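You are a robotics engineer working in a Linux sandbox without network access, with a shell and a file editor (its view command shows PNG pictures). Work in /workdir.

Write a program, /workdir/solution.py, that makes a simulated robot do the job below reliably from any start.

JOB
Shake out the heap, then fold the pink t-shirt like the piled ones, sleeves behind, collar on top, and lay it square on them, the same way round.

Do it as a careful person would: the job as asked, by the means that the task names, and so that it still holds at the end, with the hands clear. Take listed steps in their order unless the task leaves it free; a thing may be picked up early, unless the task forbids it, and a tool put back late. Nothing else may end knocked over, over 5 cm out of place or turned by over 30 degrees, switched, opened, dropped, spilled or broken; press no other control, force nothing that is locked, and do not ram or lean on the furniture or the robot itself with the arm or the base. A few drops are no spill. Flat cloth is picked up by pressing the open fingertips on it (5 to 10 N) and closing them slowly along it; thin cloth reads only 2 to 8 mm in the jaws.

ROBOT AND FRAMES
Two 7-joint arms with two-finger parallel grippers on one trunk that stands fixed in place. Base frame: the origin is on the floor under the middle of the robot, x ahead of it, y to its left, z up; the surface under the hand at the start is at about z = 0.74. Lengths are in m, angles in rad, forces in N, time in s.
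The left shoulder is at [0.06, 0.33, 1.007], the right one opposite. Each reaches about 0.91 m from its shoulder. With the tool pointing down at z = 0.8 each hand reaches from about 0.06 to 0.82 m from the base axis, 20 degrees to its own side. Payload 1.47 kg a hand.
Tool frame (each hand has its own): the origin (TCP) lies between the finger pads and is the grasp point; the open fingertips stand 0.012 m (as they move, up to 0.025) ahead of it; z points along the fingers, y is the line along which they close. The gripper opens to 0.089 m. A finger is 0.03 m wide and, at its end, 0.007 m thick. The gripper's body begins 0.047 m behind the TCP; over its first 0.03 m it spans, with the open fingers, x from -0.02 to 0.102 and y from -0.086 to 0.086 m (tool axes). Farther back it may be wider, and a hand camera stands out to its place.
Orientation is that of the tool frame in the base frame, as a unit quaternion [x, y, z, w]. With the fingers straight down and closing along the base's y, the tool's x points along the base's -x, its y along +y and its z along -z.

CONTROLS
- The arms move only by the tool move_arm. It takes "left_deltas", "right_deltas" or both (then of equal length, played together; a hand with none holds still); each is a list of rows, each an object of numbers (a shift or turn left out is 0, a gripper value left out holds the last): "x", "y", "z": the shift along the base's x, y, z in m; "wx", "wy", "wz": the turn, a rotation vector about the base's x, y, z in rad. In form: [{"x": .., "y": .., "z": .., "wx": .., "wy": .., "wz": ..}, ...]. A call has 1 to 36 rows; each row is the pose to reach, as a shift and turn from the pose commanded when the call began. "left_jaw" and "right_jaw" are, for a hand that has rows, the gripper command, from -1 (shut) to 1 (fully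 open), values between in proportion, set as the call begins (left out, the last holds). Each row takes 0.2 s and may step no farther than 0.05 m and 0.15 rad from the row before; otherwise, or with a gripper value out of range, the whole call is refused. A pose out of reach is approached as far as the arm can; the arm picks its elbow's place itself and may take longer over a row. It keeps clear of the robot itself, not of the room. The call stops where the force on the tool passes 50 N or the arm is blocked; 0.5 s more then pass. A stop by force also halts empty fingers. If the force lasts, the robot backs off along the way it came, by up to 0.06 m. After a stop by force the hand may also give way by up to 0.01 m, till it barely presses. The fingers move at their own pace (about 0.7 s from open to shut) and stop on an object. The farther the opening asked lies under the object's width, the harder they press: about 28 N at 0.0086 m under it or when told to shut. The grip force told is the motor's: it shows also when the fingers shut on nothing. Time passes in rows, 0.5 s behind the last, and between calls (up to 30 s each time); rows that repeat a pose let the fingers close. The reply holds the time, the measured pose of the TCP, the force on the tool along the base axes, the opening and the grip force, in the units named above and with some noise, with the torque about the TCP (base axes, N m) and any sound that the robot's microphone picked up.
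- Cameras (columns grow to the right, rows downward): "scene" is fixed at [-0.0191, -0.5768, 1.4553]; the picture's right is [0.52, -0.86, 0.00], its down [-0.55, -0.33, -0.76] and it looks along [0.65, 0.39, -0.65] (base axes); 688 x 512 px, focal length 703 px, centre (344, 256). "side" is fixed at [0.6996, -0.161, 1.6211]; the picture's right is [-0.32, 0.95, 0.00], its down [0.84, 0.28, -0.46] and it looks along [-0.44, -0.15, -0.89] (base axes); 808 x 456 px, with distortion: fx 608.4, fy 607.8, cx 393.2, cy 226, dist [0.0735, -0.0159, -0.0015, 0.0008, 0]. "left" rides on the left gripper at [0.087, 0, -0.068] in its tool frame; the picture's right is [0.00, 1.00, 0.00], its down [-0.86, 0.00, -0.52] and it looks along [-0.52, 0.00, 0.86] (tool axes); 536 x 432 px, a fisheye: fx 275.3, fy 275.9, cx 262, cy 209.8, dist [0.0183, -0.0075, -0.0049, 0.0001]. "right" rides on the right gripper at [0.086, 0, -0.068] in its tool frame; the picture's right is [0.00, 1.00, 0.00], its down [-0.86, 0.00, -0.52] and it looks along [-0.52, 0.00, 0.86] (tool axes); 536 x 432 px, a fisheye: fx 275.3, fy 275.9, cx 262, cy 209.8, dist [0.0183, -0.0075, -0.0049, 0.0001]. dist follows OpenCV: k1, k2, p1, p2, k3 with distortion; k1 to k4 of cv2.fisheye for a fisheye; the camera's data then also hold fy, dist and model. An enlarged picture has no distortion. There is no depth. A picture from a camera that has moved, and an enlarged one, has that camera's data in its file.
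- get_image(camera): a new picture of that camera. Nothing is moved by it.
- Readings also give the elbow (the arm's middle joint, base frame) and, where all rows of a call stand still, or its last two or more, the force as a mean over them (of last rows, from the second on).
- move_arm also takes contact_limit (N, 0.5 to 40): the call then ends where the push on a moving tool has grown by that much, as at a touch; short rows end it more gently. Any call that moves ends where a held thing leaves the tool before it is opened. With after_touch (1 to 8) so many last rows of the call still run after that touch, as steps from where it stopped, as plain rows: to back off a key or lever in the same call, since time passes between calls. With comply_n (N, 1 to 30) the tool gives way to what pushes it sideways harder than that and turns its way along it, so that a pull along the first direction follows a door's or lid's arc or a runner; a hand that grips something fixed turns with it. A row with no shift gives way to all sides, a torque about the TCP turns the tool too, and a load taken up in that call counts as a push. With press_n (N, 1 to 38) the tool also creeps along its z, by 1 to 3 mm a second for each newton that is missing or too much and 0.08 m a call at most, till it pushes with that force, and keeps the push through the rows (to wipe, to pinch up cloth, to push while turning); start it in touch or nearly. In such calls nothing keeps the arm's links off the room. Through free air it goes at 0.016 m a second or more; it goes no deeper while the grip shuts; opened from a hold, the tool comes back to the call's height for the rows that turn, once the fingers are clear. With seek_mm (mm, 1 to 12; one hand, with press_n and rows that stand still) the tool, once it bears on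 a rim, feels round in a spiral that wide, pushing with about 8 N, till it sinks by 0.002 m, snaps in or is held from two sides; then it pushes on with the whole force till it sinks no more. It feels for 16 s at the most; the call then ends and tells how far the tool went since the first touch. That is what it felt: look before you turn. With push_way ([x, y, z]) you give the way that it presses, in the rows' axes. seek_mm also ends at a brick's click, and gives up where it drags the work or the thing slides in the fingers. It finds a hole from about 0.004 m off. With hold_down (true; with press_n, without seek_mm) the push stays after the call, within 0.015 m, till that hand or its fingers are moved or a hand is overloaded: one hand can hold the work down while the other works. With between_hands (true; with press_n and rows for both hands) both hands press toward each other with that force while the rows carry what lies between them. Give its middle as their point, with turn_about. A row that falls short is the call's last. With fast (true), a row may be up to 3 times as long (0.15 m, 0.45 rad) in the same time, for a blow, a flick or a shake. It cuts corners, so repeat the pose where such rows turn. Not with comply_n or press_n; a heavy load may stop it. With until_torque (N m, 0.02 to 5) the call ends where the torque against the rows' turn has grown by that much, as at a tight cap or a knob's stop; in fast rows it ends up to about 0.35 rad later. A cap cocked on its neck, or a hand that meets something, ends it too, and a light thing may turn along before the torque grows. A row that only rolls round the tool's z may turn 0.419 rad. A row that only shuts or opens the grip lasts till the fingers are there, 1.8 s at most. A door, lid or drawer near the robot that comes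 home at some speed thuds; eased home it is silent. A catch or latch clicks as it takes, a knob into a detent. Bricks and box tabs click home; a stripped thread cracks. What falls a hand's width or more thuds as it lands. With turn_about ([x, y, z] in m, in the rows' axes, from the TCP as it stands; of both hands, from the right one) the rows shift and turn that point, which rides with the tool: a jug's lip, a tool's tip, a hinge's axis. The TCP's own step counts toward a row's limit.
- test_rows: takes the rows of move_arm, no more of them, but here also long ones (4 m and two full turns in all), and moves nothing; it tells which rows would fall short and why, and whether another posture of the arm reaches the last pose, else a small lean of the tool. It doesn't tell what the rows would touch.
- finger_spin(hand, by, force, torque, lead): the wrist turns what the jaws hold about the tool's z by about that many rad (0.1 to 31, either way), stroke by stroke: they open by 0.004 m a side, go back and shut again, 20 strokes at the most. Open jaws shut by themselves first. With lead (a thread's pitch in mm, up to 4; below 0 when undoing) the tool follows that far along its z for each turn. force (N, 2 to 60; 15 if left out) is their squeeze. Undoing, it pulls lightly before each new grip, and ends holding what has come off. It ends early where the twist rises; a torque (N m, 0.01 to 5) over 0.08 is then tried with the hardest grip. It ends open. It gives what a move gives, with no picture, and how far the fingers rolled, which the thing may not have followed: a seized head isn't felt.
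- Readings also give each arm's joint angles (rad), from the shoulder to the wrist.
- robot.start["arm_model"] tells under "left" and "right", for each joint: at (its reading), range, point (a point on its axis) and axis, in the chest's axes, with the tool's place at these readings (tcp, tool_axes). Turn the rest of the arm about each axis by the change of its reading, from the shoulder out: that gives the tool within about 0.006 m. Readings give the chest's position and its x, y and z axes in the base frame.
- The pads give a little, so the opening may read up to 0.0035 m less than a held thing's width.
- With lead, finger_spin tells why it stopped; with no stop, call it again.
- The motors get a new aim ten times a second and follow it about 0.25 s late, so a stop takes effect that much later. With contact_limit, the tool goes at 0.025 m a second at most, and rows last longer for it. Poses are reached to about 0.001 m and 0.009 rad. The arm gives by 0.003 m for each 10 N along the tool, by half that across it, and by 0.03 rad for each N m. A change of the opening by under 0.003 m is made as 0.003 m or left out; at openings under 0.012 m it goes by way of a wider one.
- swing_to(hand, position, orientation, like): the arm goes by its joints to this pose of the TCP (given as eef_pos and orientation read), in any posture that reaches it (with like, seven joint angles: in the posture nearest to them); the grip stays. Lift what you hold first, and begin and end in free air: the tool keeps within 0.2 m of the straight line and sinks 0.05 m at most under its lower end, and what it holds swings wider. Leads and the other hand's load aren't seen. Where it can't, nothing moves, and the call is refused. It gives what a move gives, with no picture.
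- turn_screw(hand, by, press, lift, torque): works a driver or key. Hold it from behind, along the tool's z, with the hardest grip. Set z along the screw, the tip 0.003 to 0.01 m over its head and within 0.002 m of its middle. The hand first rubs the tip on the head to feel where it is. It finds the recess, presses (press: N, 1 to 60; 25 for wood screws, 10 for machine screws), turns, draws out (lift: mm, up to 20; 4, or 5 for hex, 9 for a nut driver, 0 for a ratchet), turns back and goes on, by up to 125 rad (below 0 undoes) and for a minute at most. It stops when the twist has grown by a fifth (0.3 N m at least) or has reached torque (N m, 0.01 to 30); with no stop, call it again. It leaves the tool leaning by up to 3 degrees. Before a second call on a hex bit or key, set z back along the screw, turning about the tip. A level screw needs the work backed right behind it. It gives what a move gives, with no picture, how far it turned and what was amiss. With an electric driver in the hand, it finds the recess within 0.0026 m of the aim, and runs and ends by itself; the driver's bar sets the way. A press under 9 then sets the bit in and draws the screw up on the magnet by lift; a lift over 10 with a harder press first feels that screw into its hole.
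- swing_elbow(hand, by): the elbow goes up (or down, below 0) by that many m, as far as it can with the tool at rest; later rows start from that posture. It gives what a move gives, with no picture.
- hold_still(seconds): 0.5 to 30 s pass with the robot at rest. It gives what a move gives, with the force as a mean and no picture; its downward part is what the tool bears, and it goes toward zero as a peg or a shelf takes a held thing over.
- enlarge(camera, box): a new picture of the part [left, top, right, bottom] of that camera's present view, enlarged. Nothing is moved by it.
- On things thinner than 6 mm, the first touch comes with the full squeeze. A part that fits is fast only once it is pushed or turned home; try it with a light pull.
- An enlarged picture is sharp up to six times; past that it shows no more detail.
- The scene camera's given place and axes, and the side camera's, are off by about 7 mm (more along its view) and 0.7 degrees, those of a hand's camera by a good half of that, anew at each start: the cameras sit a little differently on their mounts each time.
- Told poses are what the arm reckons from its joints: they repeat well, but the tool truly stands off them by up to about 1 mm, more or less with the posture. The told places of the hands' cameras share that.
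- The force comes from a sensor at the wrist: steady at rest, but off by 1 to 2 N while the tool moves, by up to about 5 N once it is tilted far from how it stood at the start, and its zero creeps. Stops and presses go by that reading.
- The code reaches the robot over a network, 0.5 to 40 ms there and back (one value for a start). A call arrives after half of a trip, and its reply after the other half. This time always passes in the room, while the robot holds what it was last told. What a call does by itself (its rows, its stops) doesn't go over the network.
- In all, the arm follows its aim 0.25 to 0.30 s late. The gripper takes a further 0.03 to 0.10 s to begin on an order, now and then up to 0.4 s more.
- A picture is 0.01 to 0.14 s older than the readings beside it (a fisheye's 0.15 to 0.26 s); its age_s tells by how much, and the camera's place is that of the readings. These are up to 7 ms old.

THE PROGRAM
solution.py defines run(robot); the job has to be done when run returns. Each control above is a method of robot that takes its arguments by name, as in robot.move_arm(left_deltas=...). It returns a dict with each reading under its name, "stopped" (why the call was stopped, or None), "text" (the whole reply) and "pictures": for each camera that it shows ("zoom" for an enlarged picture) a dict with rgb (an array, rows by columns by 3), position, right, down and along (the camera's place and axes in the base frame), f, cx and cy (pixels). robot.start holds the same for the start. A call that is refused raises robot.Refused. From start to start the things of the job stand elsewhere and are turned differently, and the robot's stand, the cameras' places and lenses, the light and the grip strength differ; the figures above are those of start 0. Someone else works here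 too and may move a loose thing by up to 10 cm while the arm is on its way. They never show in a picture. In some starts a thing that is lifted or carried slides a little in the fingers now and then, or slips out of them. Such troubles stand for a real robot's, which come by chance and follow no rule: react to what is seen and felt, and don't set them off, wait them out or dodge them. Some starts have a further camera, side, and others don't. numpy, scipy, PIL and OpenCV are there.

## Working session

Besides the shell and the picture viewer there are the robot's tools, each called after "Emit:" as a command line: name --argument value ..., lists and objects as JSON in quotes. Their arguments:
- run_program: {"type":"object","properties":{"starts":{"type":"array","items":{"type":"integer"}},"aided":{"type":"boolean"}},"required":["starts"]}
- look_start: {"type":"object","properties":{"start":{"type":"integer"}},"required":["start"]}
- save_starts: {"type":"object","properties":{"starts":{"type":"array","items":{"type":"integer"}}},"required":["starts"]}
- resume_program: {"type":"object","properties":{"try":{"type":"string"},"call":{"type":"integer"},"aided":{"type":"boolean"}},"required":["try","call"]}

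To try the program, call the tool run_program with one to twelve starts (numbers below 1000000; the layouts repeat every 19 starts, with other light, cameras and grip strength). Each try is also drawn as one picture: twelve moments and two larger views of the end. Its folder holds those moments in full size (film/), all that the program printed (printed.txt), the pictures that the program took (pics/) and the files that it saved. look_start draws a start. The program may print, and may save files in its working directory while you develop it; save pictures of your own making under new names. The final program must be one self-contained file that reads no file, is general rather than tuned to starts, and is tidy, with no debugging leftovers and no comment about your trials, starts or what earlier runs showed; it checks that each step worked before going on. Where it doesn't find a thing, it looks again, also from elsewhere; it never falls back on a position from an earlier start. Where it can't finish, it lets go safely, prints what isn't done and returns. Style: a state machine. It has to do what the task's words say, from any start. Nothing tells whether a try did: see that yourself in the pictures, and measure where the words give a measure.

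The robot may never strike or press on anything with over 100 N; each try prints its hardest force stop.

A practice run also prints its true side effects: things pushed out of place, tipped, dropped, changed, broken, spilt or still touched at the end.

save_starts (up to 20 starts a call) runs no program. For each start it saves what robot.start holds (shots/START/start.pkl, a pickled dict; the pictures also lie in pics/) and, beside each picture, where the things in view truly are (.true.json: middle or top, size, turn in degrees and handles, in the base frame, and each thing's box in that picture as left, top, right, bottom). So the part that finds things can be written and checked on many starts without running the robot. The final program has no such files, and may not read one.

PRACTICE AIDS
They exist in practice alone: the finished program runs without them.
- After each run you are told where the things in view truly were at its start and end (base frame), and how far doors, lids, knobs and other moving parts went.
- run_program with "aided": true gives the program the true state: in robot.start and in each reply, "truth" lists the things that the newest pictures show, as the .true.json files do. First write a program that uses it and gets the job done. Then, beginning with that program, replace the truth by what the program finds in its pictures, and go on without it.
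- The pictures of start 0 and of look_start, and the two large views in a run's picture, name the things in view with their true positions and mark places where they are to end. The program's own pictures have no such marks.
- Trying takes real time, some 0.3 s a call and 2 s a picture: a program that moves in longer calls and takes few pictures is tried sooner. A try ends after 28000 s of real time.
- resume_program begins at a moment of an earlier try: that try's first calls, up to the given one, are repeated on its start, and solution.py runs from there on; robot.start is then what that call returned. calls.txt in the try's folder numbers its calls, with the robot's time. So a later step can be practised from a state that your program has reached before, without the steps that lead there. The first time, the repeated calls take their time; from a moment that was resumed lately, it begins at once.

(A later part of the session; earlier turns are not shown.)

View /workdir/v/a.jpg

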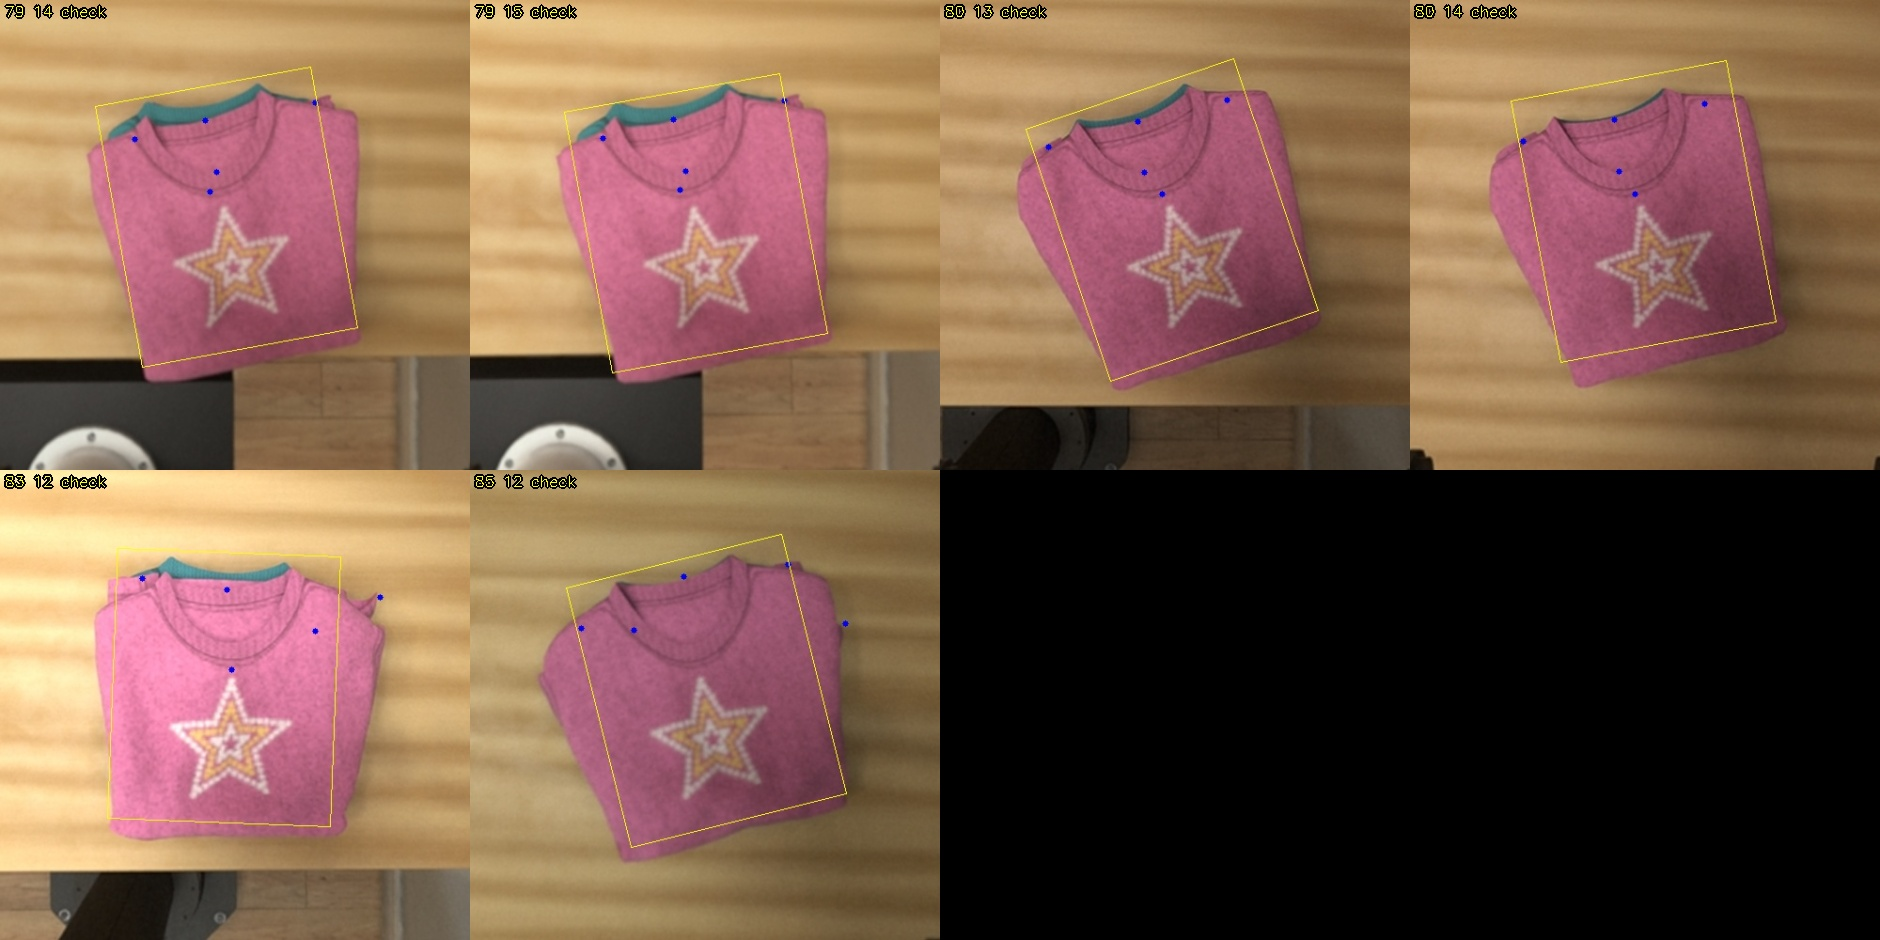

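```bash
cd /workdir && wc -l *.py && cat arms.py
```

```text
   74 acts.py
  407 arms.py
   63 dev.py
   28 feas.py
   28 feas2.py
   14 feas3.py
  419 job.py
   14 kin.py
   14 last.py
  175 lib0.py
   12 oz.py
  202 see.py
   10 sh.py
    7 solution.py
   11 t1.py
   22 t2.py
   15 tops.py
  117 tracks.py
   34 vis.py
 1666 total
import itertools
import math

import cv2
import numpy as np
from scipy import ndimage
from scipy.spatial.transform import Rotation

HANDS = ("left", "right")
OTHER = {"left": "right", "right": "left"}
SHOULDER = {"left": np.array([0.06, 0.33, 1.007]), "right": np.array([0.06, -0.33, 1.007])}
TABLE_Z = 0.74
TIP = 0.025                 # the shut fingertips stand this far ahead of the TCP
FULL_GAP = 0.0888
FINGER_WIDTH = 0.03
UPPER_ARM, FOREARM = 0.2977, 0.351
REACH = 0.628               # shoulder to wrist, a little short of the stretched arm
CLEAR = 0.012               # least room between the two arms

# Balls that enclose a hand, in tool axes from the fingertips: x, y, z, radius.
HAND_BALLS = np.array([
    [0, 0, -0.03, 0.026], [0, 0.035, -0.075, 0.028], [0, -0.035, -0.075, 0.028],
    [0, 0.025, -0.125, 0.045], [0, -0.025, -0.125, 0.045], [0.087, 0, -0.093, 0.027],
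    [0.06, 0, -0.125, 0.02], [-0.04, 0, -0.125, 0.025], [0, 0, -0.17, 0.052],
    [0, 0, -0.22, 0.056], [0, 0, -0.275, 0.056]])
RADII = np.r_[HAND_BALLS[:, 3], 0.07, 0.07, 0.075, 0.075, 0.08, 0.08, 0.08, 0.08]
LEANS = np.array([(x, y) for x in np.arange(-10, 11) for y in np.arange(-10, 11)
                  if math.hypot(x, y) <= 10.5]) * 0.15


class Trouble(Exception):
    """A step did not work; the state machine lets go and looks again."""


# ---------------------------------------------------------------- geometry
# A pose is [x, y, z, lean x, lean y, spin]: the place of the fingertips, the way and angle
# by which the fingers point off the vertical, and the heading of the camera's side.
# A station is a dict of poses by hand; a track is one hand's list of wished poses.

def wrap(angle):
    return (angle + np.pi) % (2 * np.pi) - np.pi


def unit(angle):
    return np.array([math.cos(angle), math.sin(angle)])


def heading(v):
    return math.atan2(v[1], v[0])


def norm(v):
    return float(np.linalg.norm(v))


def normed(v):
    return np.asarray(v) / max(norm(v), 1e-9)


def across(v):
    return np.array([-v[1], v[0]])


def bearing(hand, point):
    return heading(np.asarray(point)[:2] - SHOULDER[hand][:2])


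def distance_from(hand, point):
    return norm(np.asarray(point)[:2] - SHOULDER[hand][:2])


def tilt_of(lean):
    lean = np.asarray(lean)
    return Rotation.from_rotvec(np.stack([lean[..., 1], -lean[..., 0], 0 * lean[..., 0]], -1))


def rotation_of(pose):
    spin = pose[..., 5]
    upright = Rotation.from_quat(np.stack([np.cos(spin / 2), np.sin(spin / 2), 0 * spin, 0 * spin], -1))
    return tilt_of(pose[..., 3:5]) * upright


def tcp_of(pose):
    return pose[..., :3] - rotation_of(pose).apply([0, 0, TIP])


def pose_at(point, height, spin=0.0, lean=(0, 0)):
    return np.r_[point[:2], TABLE_Z + height, lean, spin]


def shifted(pose, by):
    return pose + np.r_[by, 0, 0, 0]


def raised(station, by):
    return {hand: shifted(pose, (0, 0, by)) for hand, pose in station.items()}


class Box:
    """A level rectangle. Places on it are (s, t): from its middle along its way and to the left."""

    def __init__(self, middle, way, length, width):
        self.middle, self.way, self.length, self.width = np.asarray(middle), way, length, width

    def at(self, s, t=0.0):
        return self.middle + s * self.way + t * across(self.way)

    def local(self, points):
        return (points - self.middle) @ self.way, (points - self.middle) @ across(self.way)

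    def distance(self, points):
        s, t = self.local(points)
        return np.hypot(np.maximum(np.abs(s) - self.length / 2, 0), np.maximum(np.abs(t) - self.width / 2, 0))

    def corners(self):
        signs = np.array([[1, 1], [1, -1], [-1, -1], [-1, 1]]) / 2
        return self.middle + signs @ np.array([self.length * self.way, self.width * across(self.way)])

    def gap_to(self, other):
        return min(a.distance(np.vstack([b.corners(), b.middle])).min() for a, b in ((self, other), (other, self)))

    def slid(self, side, length, turn):
        """The box after an arc that sets out by the angle side off its way."""
        start = heading(self.way)
        chord = length * np.sinc(turn / (2 * np.pi)) * unit(start + side + turn / 2)
        return Box(self.middle + chord, unit(start + turn), self.length, self.width)


# ---------------------------------------------------------------- planning

def arm_balls(hand, poses):
    """Balls round hand and arm, elbow up, and the stretch from shoulder to wrist, for each pose."""
    axes = rotation_of(poses).as_matrix()
    centres = poses[:, None, :3] + np.einsum("nij,mj->nmi", axes, HAND_BALLS[:, :3])
    tool = axes[:, :, 2]
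    top = poses[:, :3] - (0.247 + TIP) * tool - SHOULDER[hand]
    offset = np.cross(tool, np.cross([0, 0, 1.0], top))
    wrist = top - 0.076 * offset / np.linalg.norm(offset, axis=1, keepdims=True)
    stretch = np.linalg.norm(wrist, axis=1, keepdims=True)
    line = wrist / stretch
    span = np.minimum(stretch, UPPER_ARM + FOREARM)
    foot = (UPPER_ARM ** 2 - FOREARM ** 2 + span ** 2) / (2 * span)
    upward = np.array([0, 0, 1.0]) - line * line[:, 2:]
    upward /= np.linalg.norm(upward, axis=1, keepdims=True)
    elbow = foot * line + np.sqrt(np.maximum(UPPER_ARM ** 2 - foot ** 2, 0)) * upward
    links = [wrist + (elbow - wrist) * k for k in np.linspace(0, 1, 6)] + [elbow * 0.7, elbow * 0.35]
    centres = np.concatenate([centres, np.stack(links, 1) + SHOULDER[hand]], 1)
    return centres, stretch[:, 0]


def room_between(left, right):
    """Least distance between the arms' balls; the leading axes broadcast."""
    square = ((left ** 2).sum(-1)[..., :, None] + (right ** 2).sum(-1)[..., None, :]
              - 2 * left @ np.swapaxes(right, -1, -2))
    return (np.sqrt(np.maximum(square, 0)) - RADII[:, None] - RADII).min((-1, -2))


def wound(hand, track):
    """The track with its spins wound to the middle of the last joint's range, and what that costs."""
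    off = track[:, 5] - np.array([bearing(hand, pose) for pose in track])
    turns = round((off.max() + off.min()) / (4 * np.pi)) * 2 * np.pi
    worst = np.abs(off - turns).max()
    if worst > 2.85:
        raise Trouble("the wrist does not turn that far")
    return track - [0, 0, 0, 0, 0, turns], 0.25 * max(worst - 1.5, 0) ** 2


class Room:
    """What is known of table and pile, and poses that keep clear of them. A wall may stand at the right."""

    def __init__(self):
        self.near, self.right, self.left = 0.2, -np.inf, np.inf
        self.pile, self.pile_height = None, 0.0

    def parks(self):
        return {"left": pose_at((0.36, 0.40), 0.31), "right": pose_at((0.36, max(-0.46, self.right + 0.2)), 0.31)}

    def on_table(self, points, margin):
        x, y = np.atleast_2d(points).T
        return bool(np.all((x > self.near + margin) & (y > self.right + margin) & (y < self.left - margin)))

    def off_wall(self, centres):
        return (centres[..., 1] - RADII).min(-1) - self.right

    def fit(self, hand, poses, mind_pile=True):
        """Which of the poses the arm reaches with nothing but its fingers touching; its balls; its stretch."""
        centres, stretch = arm_balls(hand, poses)
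        body, heights = centres[:, 1:], centres[:, 1:, 2] - TABLE_Z
        good = ((stretch < REACH) & (stretch > 0.17) & (self.off_wall(centres) > 0.005)
                & ((heights - RADII[1:]).min(1) > np.minimum(poses[:, 2] - TABLE_Z, 0.05) + 0.012))
        if self.pile and mind_pile:
            gaps = np.hypot(self.pile.distance(body[..., :2]), np.maximum(heights - self.pile_height, 0))
            good &= (gaps > RADII[1:] - 0.01).all(1)
        return good, centres, stretch

    def lean_options(self, hand, wish, pinching, before, count=45):
        """The fitting leans nearest to the wish. A pinch leans only so that both fingers touch alike."""
        if pinching:
            leans = np.arange(-0.8, 0.81, 0.05)[:, None] * unit(wish[5])
        else:
            leans = wish[3:5] + np.vstack([LEANS, LEANS / 3])
        poses = np.tile(wish, (len(leans), 1))
        poses[:, 3:5] = leans
        good, centres, stretch = self.fit(hand, poses)
        good &= np.hypot(*leans.T) < 1.6
        cost = ((leans - wish[3:5]) ** 2).sum(1) + 200 * np.maximum(stretch - REACH + 0.015, 0) ** 2
        if before:
            cost += 0.3 * ((leans - before[hand][3:5]) ** 2).sum(1)
        order = np.flatnonzero(good)[np.argsort(cost[good])]
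        if len(order) == 0:
            raise Trouble("a place is out of reach")
        if len(order) > count:
            order = np.r_[order[:10], order[10:(count - 10) * 8:8]]
        return poses[order], centres[order], cost[order]

    def settle(self, wishes, pinching=False, before=None):
        """A station at the wished places that is in reach and keeps the arms apart, and its cost."""
        options = {hand: self.lean_options(hand, wish, pinching, before) for hand, wish in wishes.items()}
        if len(options) == 1:
            (hand, (poses, _, cost)), = options.items()
            return {hand: poses[0]}, cost[0]
        (left, left_balls, left_cost), (right, right_balls, right_cost) = (options[hand] for hand in HANDS)
        if room_between(left_balls[0], right_balls[0]) > CLEAR + 0.025:
            return {"left": left[0], "right": right[0]}, left_cost[0] + right_cost[0]
        room = room_between(left_balls[:, None], right_balls[None])
        cost = left_cost[:, None] + right_cost + 600 * np.maximum(CLEAR + 0.025 - room, 0) ** 2
        cost[room < CLEAR + 0.01] = np.inf
        i, j = np.unravel_index(np.argmin(cost), cost.shape)
        if np.isinf(cost[i, j]):
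            raise Trouble("the arms would meet")
        return {"left": left[i], "right": right[j]}, cost[i, j]

    def settle_way(self, wishes, before=None):
        way, total = [], 0.0
        for wish in wishes:
            before, cost = self.settle(wish, before=before)
            way.append(before)
            total += cost
        return way, total / len(way)

    def plans(self, tracks):
        """Ways to pinch at the head of each track and follow it: (cost, [above, pinch, ...]), the best first."""
        plans = []
        for hands in itertools.permutations(HANDS, len(tracks)):
            if any(distance_from(hand, pose) > 0.9 for hand, track in zip(hands, tracks) for pose in track):
                continue
            for flips in itertools.product((0, np.pi), repeat=len(tracks)):
                try:
                    held = {hand: wound(hand, np.array(track) + [0, 0, 0, 0, 0, flip])
                            for hand, track, flip in zip(hands, tracks, flips)}
                    wishes = [{hand: held[hand][0][k] for hand in hands} for k in range(len(tracks[0]))]
                    pinch, pinch_cost = self.settle(wishes[0], pinching=True)
                    above, _ = self.settle(raised(pinch, 0.09))
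                    way, way_cost = self.settle_way(wishes[1:], pinch)
                except Trouble:
                    continue
                plans.append((pinch_cost + way_cost + sum(cost for _, cost in held.values()), [above, pinch] + way))
        return sorted(plans, key=lambda plan: plan[0])


# ---------------------------------------------------------------- moving

def rows_through(stations, step, turn):
    """Evenly paced poses along the stations (an array: station, hand, pose), the first left out."""
    tcps = tcp_of(stations.reshape(-1, 6)).reshape(*stations.shape[:2], 3)
    shifts = np.linalg.norm(np.diff(tcps, axis=0), axis=2)
    turns = np.linalg.norm(np.diff(stations[..., 3:], axis=0), axis=2) * (1 + 0.3 * np.hypot(*stations[..., 3:5].T).max())
    clock = np.r_[0, np.cumsum(np.maximum(shifts / step, turns / turn).max(1) + 1e-6)]
    times = np.linspace(0, clock[-1], math.ceil(clock[-1]) + 1)[1:]
    flat = stations.reshape(len(stations), -1)
    return np.stack([np.interp(times, clock, column) for column in flat.T], 1).reshape(len(times), -1, 6)


class Arms:
    """Moves both arms through stations."""

    def __init__(self, robot, room):
        self.robot, self.room = robot, room
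        self.readings = dict(robot.start)

    def call(self, name, **arguments):
        try:
            reply = getattr(self.robot, name)(**arguments)
        except self.robot.Refused as refusal:
            raise Trouble(f"{name} was refused: {refusal}")
        self.readings.update(reply)
        return reply

    def gap(self, hand):
        return self.readings[hand + "_finger_gap"]

    def holds(self, hand):
        return 0.001 < self.gap(hand) < 0.02

    def pose(self, hand):
        rotation = Rotation.from_quat(self.readings[hand + "_orientation"])
        tool = rotation.apply([0, 0, 1.0])
        tip = self.readings[hand + "_eef_pos"] + TIP * tool
        lean = normed(tool[:2]) * math.atan2(math.hypot(tool[0], tool[1]), -tool[2])
        spin = heading((tilt_of(lean).inv() * rotation).apply([1.0, 0, 0]))
        last_joint = self.readings[hand + "_joint angles"][6] * (1 if hand == "left" else -1)
        rough = bearing(hand, tip - 0.25 * tool) + last_joint
        return np.r_[tip, lean, rough + wrap(spin - rough)]

    def poses(self, hands=HANDS):
        return {hand: self.pose(hand) for hand in hands}

    def table_of(self, stations):
        """The present poses and the stations as an array; a hand that a station leaves out stays."""
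        now, table = self.poses(), []
        for station in [{}, *stations]:
            now = {**now, **station}
            table.append([now[hand] for hand in HANDS])
        return np.array(table)

    def is_clear(self, rows):
        """Whether the rows keep the arms apart and off the wall, or at least no closer than they are."""
        rows = np.concatenate([self.table_of([]), rows])
        left, right = (arm_balls(hand, rows[:, i])[0] for i, hand in enumerate(HANDS))
        spare = np.minimum(room_between(left, right) - CLEAR, self.room.off_wall(right))
        return spare.min() > min(0, spare[0] - 0.003)

    def deltas(self, rows, hands):
        arguments = {}
        for hand in hands:
            now, poses = self.pose(hand), rows[:, HANDS.index(hand)]
            turns = (rotation_of(poses) * rotation_of(now).inv()).as_rotvec()
            arguments[hand + "_deltas"] = [dict(zip(("x", "y", "z", "wx", "wy", "wz"), map(float, row)))
                                           for row in np.c_[tcp_of(poses) - tcp_of(now), turns]]
        return arguments

    def can_follow(self, stations):
        table = self.table_of(stations)
        return (self.is_clear(rows_through(table, 0.05, 0.15))
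                and "fall short" not in self.call("test_rows", **self.deltas(table[1:], HANDS))["text"])

    def play(self, rows, hands, gaps=None, **options):
        """Plays the rows. Returns whether a wanted touch ended them; other stops are Trouble."""
        if not self.is_clear(rows):
            raise Trouble("the way is not clear")
        jaws = {hand + "_jaw": min(2 * gap / FULL_GAP - 1, 1.0) for hand, gap in (gaps or {}).items()}
        for part in np.array_split(rows, math.ceil(len(rows) / 36)):
            stopped = self.call("move_arm", **self.deltas(part, hands), **jaws, **options)["stopped"]
            if stopped and "contact_limit" in options:
                return True
            if stopped:
                raise Trouble(stopped)
            for hand in hands:
                miss = norm(self.pose(hand)[:3] - part[-1, HANDS.index(hand), :3])
                if miss > 0.02 and "press_n" not in options:
                    raise Trouble(f"the {hand} arm fell short by {miss:.3f} m")
        return False

    def move(self, *stations, step=0.047, turn=0.14, rest=0, **options):
        rows = rows_through(self.table_of(stations), step, turn)
        rows = np.concatenate([rows] + [rows[-1:]] * rest)
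        return self.play(rows, [hand for hand in HANDS if any(hand in station for station in stations)], **options)

    def stay(self, hands, count=1, **options):
        self.move(self.poses(hands), rest=count - 1, **options)

    def travel(self, goal, gap=FULL_GAP, rest=0):
        """Takes empty hands to the goal, and one that it leaves out to its parking place."""
        parks = self.room.parks()
        gaps, goal = dict.fromkeys(goal, gap), {**parks, **goal}
        ways = [[goal]] + [[{hand: goal[hand]}, goal] for hand in HANDS]
        ways += [[{hand: parks[hand]}, {OTHER[hand]: goal[OTHER[hand]]}, goal] for hand in HANDS] + [[parks, goal]]
        for way in ways:
            if self.is_clear(rows_through(self.table_of(way), 0.05, 0.15)):
                return self.move(*way, step=0.09, turn=0.3, rest=rest, gaps=gaps, fast=True)
        raise Trouble("the arms block each other's way")

    def take(self, plans, gap=0.035, slack=0.01, force=7):
        """Pinches the cloth by the first plan that the arms can follow. Returns the rest of that plan."""
        for _, (above, pinch, *way) in plans[:4]:
            self.travel(above, gap)
            if self.can_follow([pinch, *way]):
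                break
        else:
            raise Trouble("the arms cannot follow any plan")
        pile, top = self.room.pile, TABLE_Z + self.room.pile_height
        for pose in pinch.values():
            if pile.distance(pose[:2]) < 0.04:
                slack = max(slack, top + 0.012 - pose[2])
        self.move(raised(pinch, slack), step=0.03)
        self.stay(pinch, 2 + round(slack / 0.0032), press_n=force)
        self.stay(pinch, gaps=dict.fromkeys(pinch, 0), press_n=force)
        self.check_hold(pinch)
        return way

    def check_hold(self, hands):
        if not all(self.holds(hand) for hand in hands):
            raise Trouble("a hand holds no cloth")

    def carry(self, *stations, **options):
        self.move(*stations, **options)
        self.check_hold(stations[-1])

    def shake(self, high, count):
        """Flicks the hanging cloth down and up."""
        low = raised(high, -0.08)
        self.play(self.table_of([low, low, high, high] * count)[1:], list(high), fast=True)
        self.check_hold(high)

    def release(self, *exits, gap=0.028):
        self.stay(exits[0], gaps=dict.fromkeys(exits[0], gap))
        self.move(*exits)
```

```bash
cd /workdir && cat see.py tracks.py
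```

```text
from arms import *

# ---------------------------------------------------------------- seeing

def project(camera, points):
    """Pixels of the points in a pinhole or fisheye picture, and which of them it shows."""
    rays = points - np.asarray(camera["position"])
    x, y, z = (rays @ np.asarray(camera[axis]) for axis in ("right", "down", "along"))
    off = np.hypot(x, y) + 1e-12
    angle = np.arctan2(off, z)
    if camera.get("model") == "fisheye":
        radius = angle * np.polyval([*camera["dist"][::-1], 1], angle ** 2)
    else:
        radius = np.tan(np.minimum(angle, 1.4))
    column = camera["cx"] + camera["f"] * radius * x / off
    row = camera["cy"] + camera.get("fy", camera["f"]) * radius * y / off
    rows, columns = camera["rgb"].shape[:2]
    shown = (angle < 1.1) & (column > 1) & (column < columns - 2) & (row > 1) & (row < rows - 2)
    return column.astype("f4"), row.astype("f4"), shown


def disc(radius):
    return cv2.getStructuringElement(cv2.MORPH_ELLIPSE, (2 * radius + 1,) * 2)


class TopView:
    """A picture redrawn as seen from straight above on a level plane; columns along x, rows along y."""

    def __init__(self, camera, middle, half, height=0.004, cell=0.0015):
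        self.cell, self.origin = cell, np.asarray(middle) - half
        x, y = (np.arange(a, b, cell) for a, b in zip(self.origin, np.asarray(middle) + half))
        self.points = np.stack(np.meshgrid(x, y), -1)
        level = np.full(self.points.shape[:2], TABLE_Z + height)
        column, row, self.shown = project(camera, np.dstack([self.points, level]))
        self.rgb = cv2.remap(np.ascontiguousarray(camera["rgb"]), column, row, cv2.INTER_CUBIC)
        self.log = np.log(cv2.GaussianBlur(self.rgb, (0, 0), 0.8).astype("f4") + 4)
        red, blue = self.log[..., 0] - self.log[..., 1], self.log[..., 2] - self.log[..., 1]
        self.pink = self.shown & (red + blue > 0.36) & (blue > -0.12) & (red - blue > 0.04) & (self.rgb[..., 0] > 35)
        self.teal = self.shown & (red < -0.15) & (blue > -0.3) & (self.rgb[..., 1] > 25)

    def pixels(self, length):
        return max(round(length / self.cell), 1)

    def patch(self, colour):
        """The largest piece of that colour with its holes filled, or None if there is no garment."""
        mask = cv2.morphologyEx(colour.astype("u1"), cv2.MORPH_OPEN, disc(self.pixels(0.003)))
        count, labels, stats, _ = cv2.connectedComponentsWithStats(mask)
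        if count < 2 or stats[1:, 4].max() * self.cell ** 2 < 0.006:
            return None
        joined = cv2.morphologyEx((labels == 1 + np.argmax(stats[1:, 4])).astype("u1"), cv2.MORPH_CLOSE,
                                  disc(self.pixels(0.004)))
        return Patch(self, ndimage.binary_fill_holes(joined))

    def side_edge(self):
        """The y of the table's side, and the x at which that side ends toward the robot; or None."""
        things = ndimage.binary_dilation(self.pink | self.teal, iterations=self.pixels(0.05))
        x, y = self.points[0, :, 0], self.points[:, 0, 1]
        usable = ndimage.binary_erosion(self.shown, iterations=4) & ~things & (x > 0.42)
        colour = np.dstack([self.log[..., 1], 3 * (self.log[..., 2] - self.log[..., 1])])
        fine, coarse = (ndimage.gaussian_filter1d(colour, width, axis=0, order=1) for width in (1.0, 3.0))
        sharp = np.minimum(np.linalg.norm(fine - coarse, axis=2), 0.06)
        profile = ndimage.uniform_filter1d((sharp * usable).sum(1) / np.maximum(usable.sum(1), self.pixels(0.2)), 5)
        if profile.max() < 0.02:
            return None
        edge = y[np.argmax(profile)]
        hue = self.log[..., 2] - self.log[..., 0]
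        low, high = (np.median(hue[np.abs(y - edge - by) < 0.015], axis=0) for by in (-0.045, 0.045))
        contrast = ndimage.median_filter(np.abs(high - low), 5)
        weak = (contrast < 0.4 * np.median(contrast[(x > 0.45) & (x < 0.7)])) & (x < 0.5)
        return edge, x[weak].max() if weak.any() else x[0]


class Patch:
    """A garment in a top view: its points, its outline and its print."""

    def __init__(self, view, mask):
        self.view, self.mask = view, mask
        self.points = view.points[mask]
        self.middle = self.points.mean(0)
        self.area = len(self.points) * view.cell ** 2
        outlines, _ = cv2.findContours(mask.astype("u1"), cv2.RETR_EXTERNAL, cv2.CHAIN_APPROX_NONE)
        self.outline = view.origin + view.cell * max(outlines, key=len)[:, 0]
        self.whole = not (ndimage.binary_dilation(mask, iterations=3) & ~ndimage.binary_erosion(view.shown)).any()
        self.depth = ndimage.distance_transform_edt(mask) * view.cell

    def star(self):
        """The middle of the printed star and the heading of one of its points, or None."""
        hue = self.view.log[..., 0] - self.view.log[..., 1]
        plain = np.median(hue[self.mask])
        printed = (hue / plain < 0.6) & (self.depth > 0.008)
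        filled = ndimage.binary_fill_holes(cv2.morphologyEx(printed.astype("u1"), cv2.MORPH_CLOSE,
                                                            disc(self.view.pixels(0.005))))
        count, labels, stats, _ = cv2.connectedComponentsWithStats(filled.astype("u1"))
        if count < 2 or stats[1:, 4].max() * self.view.cell ** 2 < 0.0015:
            return None
        points = self.view.points[labels == 1 + np.argmax(stats[1:, 4])]
        rays = (points - points.mean(0)) @ [1, 1j]
        return points.mean(0), np.angle((rays ** 5 / (np.abs(rays) + 1e-9) ** 3).sum()) / 5

    def box(self, way):
        """The rectangle round the garment, along the way."""
        s, t = self.outline @ way, self.outline @ across(way)
        return Box((s.max() + s.min()) / 2 * way + (t.max() + t.min()) / 2 * across(way), way, np.ptp(s), np.ptp(t))

    def folded_box(self):
        """The box of a folded shirt, its way toward the collar as the star's top point is; or None."""
        star = self.star()
        if star is None:
            return None
        angle = math.radians(cv2.minAreaRect(self.outline.astype("f4"))[2])
        boxes = [self.box(unit(angle + k * np.pi / 2)) for k in range(4)]
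        return max((box for box in boxes if box.length >= box.width),
                   key=lambda box: math.cos(5 * (heading(box.way) - star[1])))

    def farthest_from(self, point):
        return self.outline[np.argmax(np.linalg.norm(self.outline - point, axis=1))]

    def tips(self):
        """The corners that stand out from the middle; far and blunt ones, like a sleeve's end, first."""
        far = np.linalg.norm(self.outline - self.middle, axis=1)
        peaks = self.outline[far == ndimage.maximum_filter1d(far, self.view.pixels(0.12), mode="wrap")]
        filled = [(np.linalg.norm(self.points - tip, axis=1) < 0.025).sum() * self.view.cell ** 2 for tip in peaks]
        return peaks[np.argsort(-np.linalg.norm(peaks - self.middle, axis=1) - 100 * np.array(filled))]

    def inside(self, tip, by=0.02):
        """A point a little inside the tip, and the way from the tip to it."""
        way = normed(self.points[np.linalg.norm(self.points - tip, axis=1) < 0.045].mean(0) - tip)
        return tip + by * way, way

    def sides(self, frame, stations):
        """The t of the garment's right and left edge at each s of the frame."""
        s, t = frame.local(self.points)
        slices = [t[np.abs(s - station) < 0.004] for station in stations]
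        return np.array([(part.min(), part.max()) if len(part) else (0, 0) for part in slices]).T

    def ends(self, frame, line):
        """The s at which the garment begins and ends along a line of the frame."""
        s, t = frame.local(self.points)
        s = s[np.abs(t - line) < 0.008]
        if len(s) == 0:
            raise Trouble("the shirt is not where it was")
        return s.min(), s.max()

    def seam(self, near):
        """How dark a stitched line shows just inside the outline, among the near points."""
        depth, light = self.depth[self.mask][near], self.view.log[..., 0][self.mask][near]
        bins = np.round(depth / self.view.cell).astype(int)
        profile = np.bincount(bins, light) / np.maximum(np.bincount(bins), 1)
        first, last, flank = (self.view.pixels(length) for length in (0.009, 0.022, 0.006))
        if len(profile) <= last + flank:
            return 0.0
        return max(min(profile[k - flank:k].max(), profile[k:k + flank + 1].max()) - profile[k]
                   for k in range(first, last + 1))

    def hems(self):
        """Straight edges as long as the hem with the body square behind them: (seam, corners), the best first."""
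        hull = cv2.convexHull(self.outline.astype("f4"))[:, 0]
        found = []
        for angle in np.radians(np.arange(0, 360, 2)):
            inward = unit(angle)
            depth = self.outline @ inward - (hull @ inward).min()
            along = self.outline @ across(inward)
            edge = along[depth < 0.014]
            if not 0.25 < np.ptp(edge) < 0.34 or np.diff(np.sort(edge)).max() > 0.03:
                continue
            corners = self.outline[[np.argmin(depth + along), np.argmin(depth - along)]]
            frame = Box(corners.mean(0), -across(normed(corners[1] - corners[0])), 0, norm(corners[1] - corners[0]))
            right, left = self.sides(frame, (0.04, 0.08, 0.12))
            if (0.25 < frame.width < 0.335 and np.abs(np.r_[left, -right] - frame.width / 2).max() < 0.045
                    and all(norm(frame.middle - other.middle) > 0.05 for _, other in found)):
                s, t = frame.local(self.points)
                found.append((self.seam((s < 0.04) & (np.abs(t) < frame.width / 2 - 0.04)), frame))
        return sorted(found, key=lambda hem: -hem[0])

    def front(self):
        """If the shirt lies face up at full length: a frame at its star that points to the collar."""
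        star = self.star()
        if star is None:
            return None
        frames = [Box(star[0], unit(star[1] + k * 2 * np.pi / 5), 0, 0) for k in range(5)]
        frame = min(frames, key=lambda frame: self.ends(frame, 0)[0])
        stations = np.linspace(-0.26, -0.07, 9)
        for _ in range(2):
            slope = np.polyfit(stations, self.sides(frame, stations).mean(0), 1)[0]
            frame.way = unit(heading(frame.way) + math.atan(slope))
        s, t = frame.local(self.points)
        for line in (-0.065, 0.065):
            along = s[np.abs(t - line) < 0.01]
            if len(along) == 0 or along.min() > -0.27 or along.max() < 0.105 or np.ptp(along) < 0.405:
                return None
        return frame

    def creased(self, box):
        """The length of the dark lines in the box, the print left out."""
        shade = cv2.morphologyEx(self.view.log[..., 0], cv2.MORPH_BLACKHAT, disc(self.view.pixels(0.006)))
        star = self.star()
        plain = self.mask & (self.depth > 0.01) & (box.distance(self.view.points) == 0)
        if star:
            plain &= np.linalg.norm(self.view.points - star[0], axis=2) > 0.066
        count, _, stats, _ = cv2.connectedComponentsWithStats((plain & (shade > 0.11)).astype("u1"))
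        lengths = np.hypot(stats[1:, 2], stats[1:, 3]) * self.view.cell
        return lengths[lengths > 0.02].sum()
from see import *

# ---------------------------------------------------------------- tracks

SHIRT_LENGTH, BODY_WIDTH, SHIRT_SPAN = 0.44, 0.32, 0.46
HANG = 0.42                 # how far the shirt hangs below its pinched hem or shoulders
FOLD_BULGE = 0.0125         # a side fold comes to lie this far outside the pinched line
END_BULGE = 0.006           # and the cross fold this far
BARE_LEANS = (0.0, -0.1, -0.2, -0.3)      # how the fingers may lean, tips first, to slide the bare pile
LOADED_LEANS = (0.3, 0.2)                 # and to slide it without touching the shirt on top
ARCS = [(side, length, turn) for side in np.arange(4) * np.pi / 2 for length in np.arange(0.01, 0.62, 0.015)
        for turn in np.arange(-0.7, 0.71, 0.07) if abs(turn) <= length / 0.35]


def pair_tracks(points, path, spin):
    """Two tracks about a path of (middle, height, turn) or (middle, height, turn, lean)."""
    half = (points[0] - points[1]) / 2
    return [[pose_at(middle + side * norm(half) * unit(heading(half) + turn), height, spin + turn, *lean)
             for middle, height, turn, *lean in path] for side in (1, -1)]


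def line_track(point, inward, spin, height, end, way, length):
    """One point is lifted till all hangs from it, and drawn down along the way to the end."""
    start = end - length * way
    over = (point + 0.1 * inward + start) / 2
    path = [(point, height + 0.003), (point + 0.04 * inward, 0.18), (point + 0.1 * inward, 0.36), (over, 0.56),
            (start, 0.51), (end - 0.55 * length * way, 0.25), (end - 0.15 * length * way, 0.05), (end, 0.015),
            (end, 0.1)]
    return [pose_at(at, rise, spin) for at, rise in path]


def sleeve_tracks(points, spin, end):
    """Two ends are lifted, turned across the robot's front and drawn away from it till their middle is at end."""
    middle, ahead = points.mean(0), unit(0)
    turn = wrap(2 * (np.pi / 2 - heading(points[0] - points[1]))) / 2
    path = [(middle, 0.003, 0), (middle, 0.12, 0), (end - 0.2 * ahead, 0.44, turn), (end - 0.38 * ahead, 0.37, turn),
            (end - 0.2 * ahead, 0.17, turn), (end - 0.06 * ahead, 0.04, turn), (end, 0.012, turn), (end, 0.1, turn)]
    return pair_tracks(points, path, spin)


def lay_tracks(points, outward, end, way, flip):
    """Two points of an edge are lifted, turned and drawn along the way till their middle is at end.

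    The edge leads, so the same face stays up if outward is turned onto the way, and the other if against it.
    """
    middle = points.mean(0)
    turn = wrap(heading(way) + np.pi * flip - heading(outward))
    first, start = middle - 0.15 * outward, end - (HANG + 0.04) * way
    path = [(middle, 0.003, 0), (middle - 0.04 * outward, 0.12, 0), (first, 0.33, 0), (first, HANG + 0.09, 0)]
    path += [(first + (start - first) * k, HANG + 0.05 - 0.04 * k, turn * k) for k in (0.33, 0.67, 1)]
    path += [(end - 0.27 * way, 0.22, turn), (end - 0.08 * way, 0.04, turn), (end, 0.012, turn), (end, 0.1, turn)]
    return pair_tracks(points, path, heading(points[0] - points[1]) + np.pi / 2)


def tuck_tracks(points, inward):
    """Two points of a fold line rise till the flap hangs free, and come down so that it trails under."""
    middle, top, lean = points.mean(0), 0.165, 0.4 * inward
    path = [(0, 0.003, 0), (0.06 * top, 0.4 * top, 0), (0.3 * top, 0.78 * top, 0), (0.72 * top, top, 0),
            (0.62 * top, 0.8 * top, 0), (0.22 * top, 0.42 * top, 0.5), (-0.005, 0.03, 1), (-0.016, 0.012, 1),
            (-0.03, 0.03, 1), (-0.035, 0.1, 1)]
    return pair_tracks(points, [(middle + by * inward, height, 0, k * lean) for by, height, k in path],
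                       heading(inward) + np.pi / 2)


def stack_tracks(points, way, pile, height):
    """The strip is lifted by its cross fold and drawn over the pile from the collar's end, the hem underneath."""
    middle, turn = points.mean(0), wrap(heading(pile.way) - heading(way))
    end, hang, lean = pile.at(END_BULGE - pile.length / 2), pile.length - END_BULGE, 0.4 * pile.way
    start, top = end + (hang + 0.025) * pile.way, height + hang + 0.025
    path = [(middle, 0.003, 0), (middle, 0.1, 0), (middle, top, 0), ((middle + start) / 2, top, turn / 2),
            (start, top, turn), (start, top - 0.05, turn),
            (end + 0.5 * hang * pile.way, height + 0.45 * hang, turn, lean / 2),
            (end + 0.025 * pile.way, height + 0.035, turn, lean), (end, height + 0.018, turn, lean),
            (end - 0.015 * pile.way, height + 0.036, turn, lean), (end - 0.02 * pile.way, height + 0.1, turn, lean)]
    return pair_tracks(points, path, heading(across(way)))


def push_track(pile, side, length, turn, lean):
    """The open fingers, leaning tips first, set down behind the pile, slide it along an arc and draw back."""
    behind = (pile.length if abs(math.cos(side)) > 0.5 else pile.width) / 2 + FINGER_WIDTH / 2
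    track = []
    for k, extra in [(0, 0.022), *((k, 0) for k in np.linspace(0, 1, 9)), (1, 0.015)]:
        box = pile.slid(side, k * length, k * turn)
        way = heading(pile.way) + side + k * turn
        track.append(pose_at(box.middle - (behind + extra) * unit(way), 0.0, way, lean * unit(way)))
    return np.array(track)


def push_way(room, pile, arc, leans):
    """The right hand's track for that arc, or None if hand or pile would not keep to the table and in reach."""
    side, length, turn = arc
    if not all(room.on_table(pile.slid(side, k * length, k * turn).corners(), -0.005) for k in (0.5, 1)):
        return None
    for lean in leans:
        options = []
        for flip in (np.pi, 0):
            try:
                track, cost = wound("right", push_track(pile, *arc, lean) + [0, 0, 0, 0, 0, flip])
            except Trouble:
                continue
            if room.on_table(track[:, :2], 0.02) and room.fit("right", track, False)[0].all():
                options.append((cost + 0.3 * (flip == 0), track))
        if options:
            return min(options, key=lambda option: option[0])[1]
    return None


def strain(points):
    """How far the farther hand has to stretch to hold the two points."""
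    return min(max(map(distance_from, hands, points)) for hands in (HANDS, HANDS[::-1]))


def loading_strain(pile):
    """The same for laying a packet on the pile, from above its collar's end down to its other end."""
    side = math.copysign(pile.width / 2 - 0.01, pile.way[0])
    return max(distance_from(hand, pile.at(s, t)) + more for hand, t in zip(HANDS, (side, -side))
               for s, more in ((pile.length / 2 + 0.025, 0), (-pile.length / 2, 0.04)))
```

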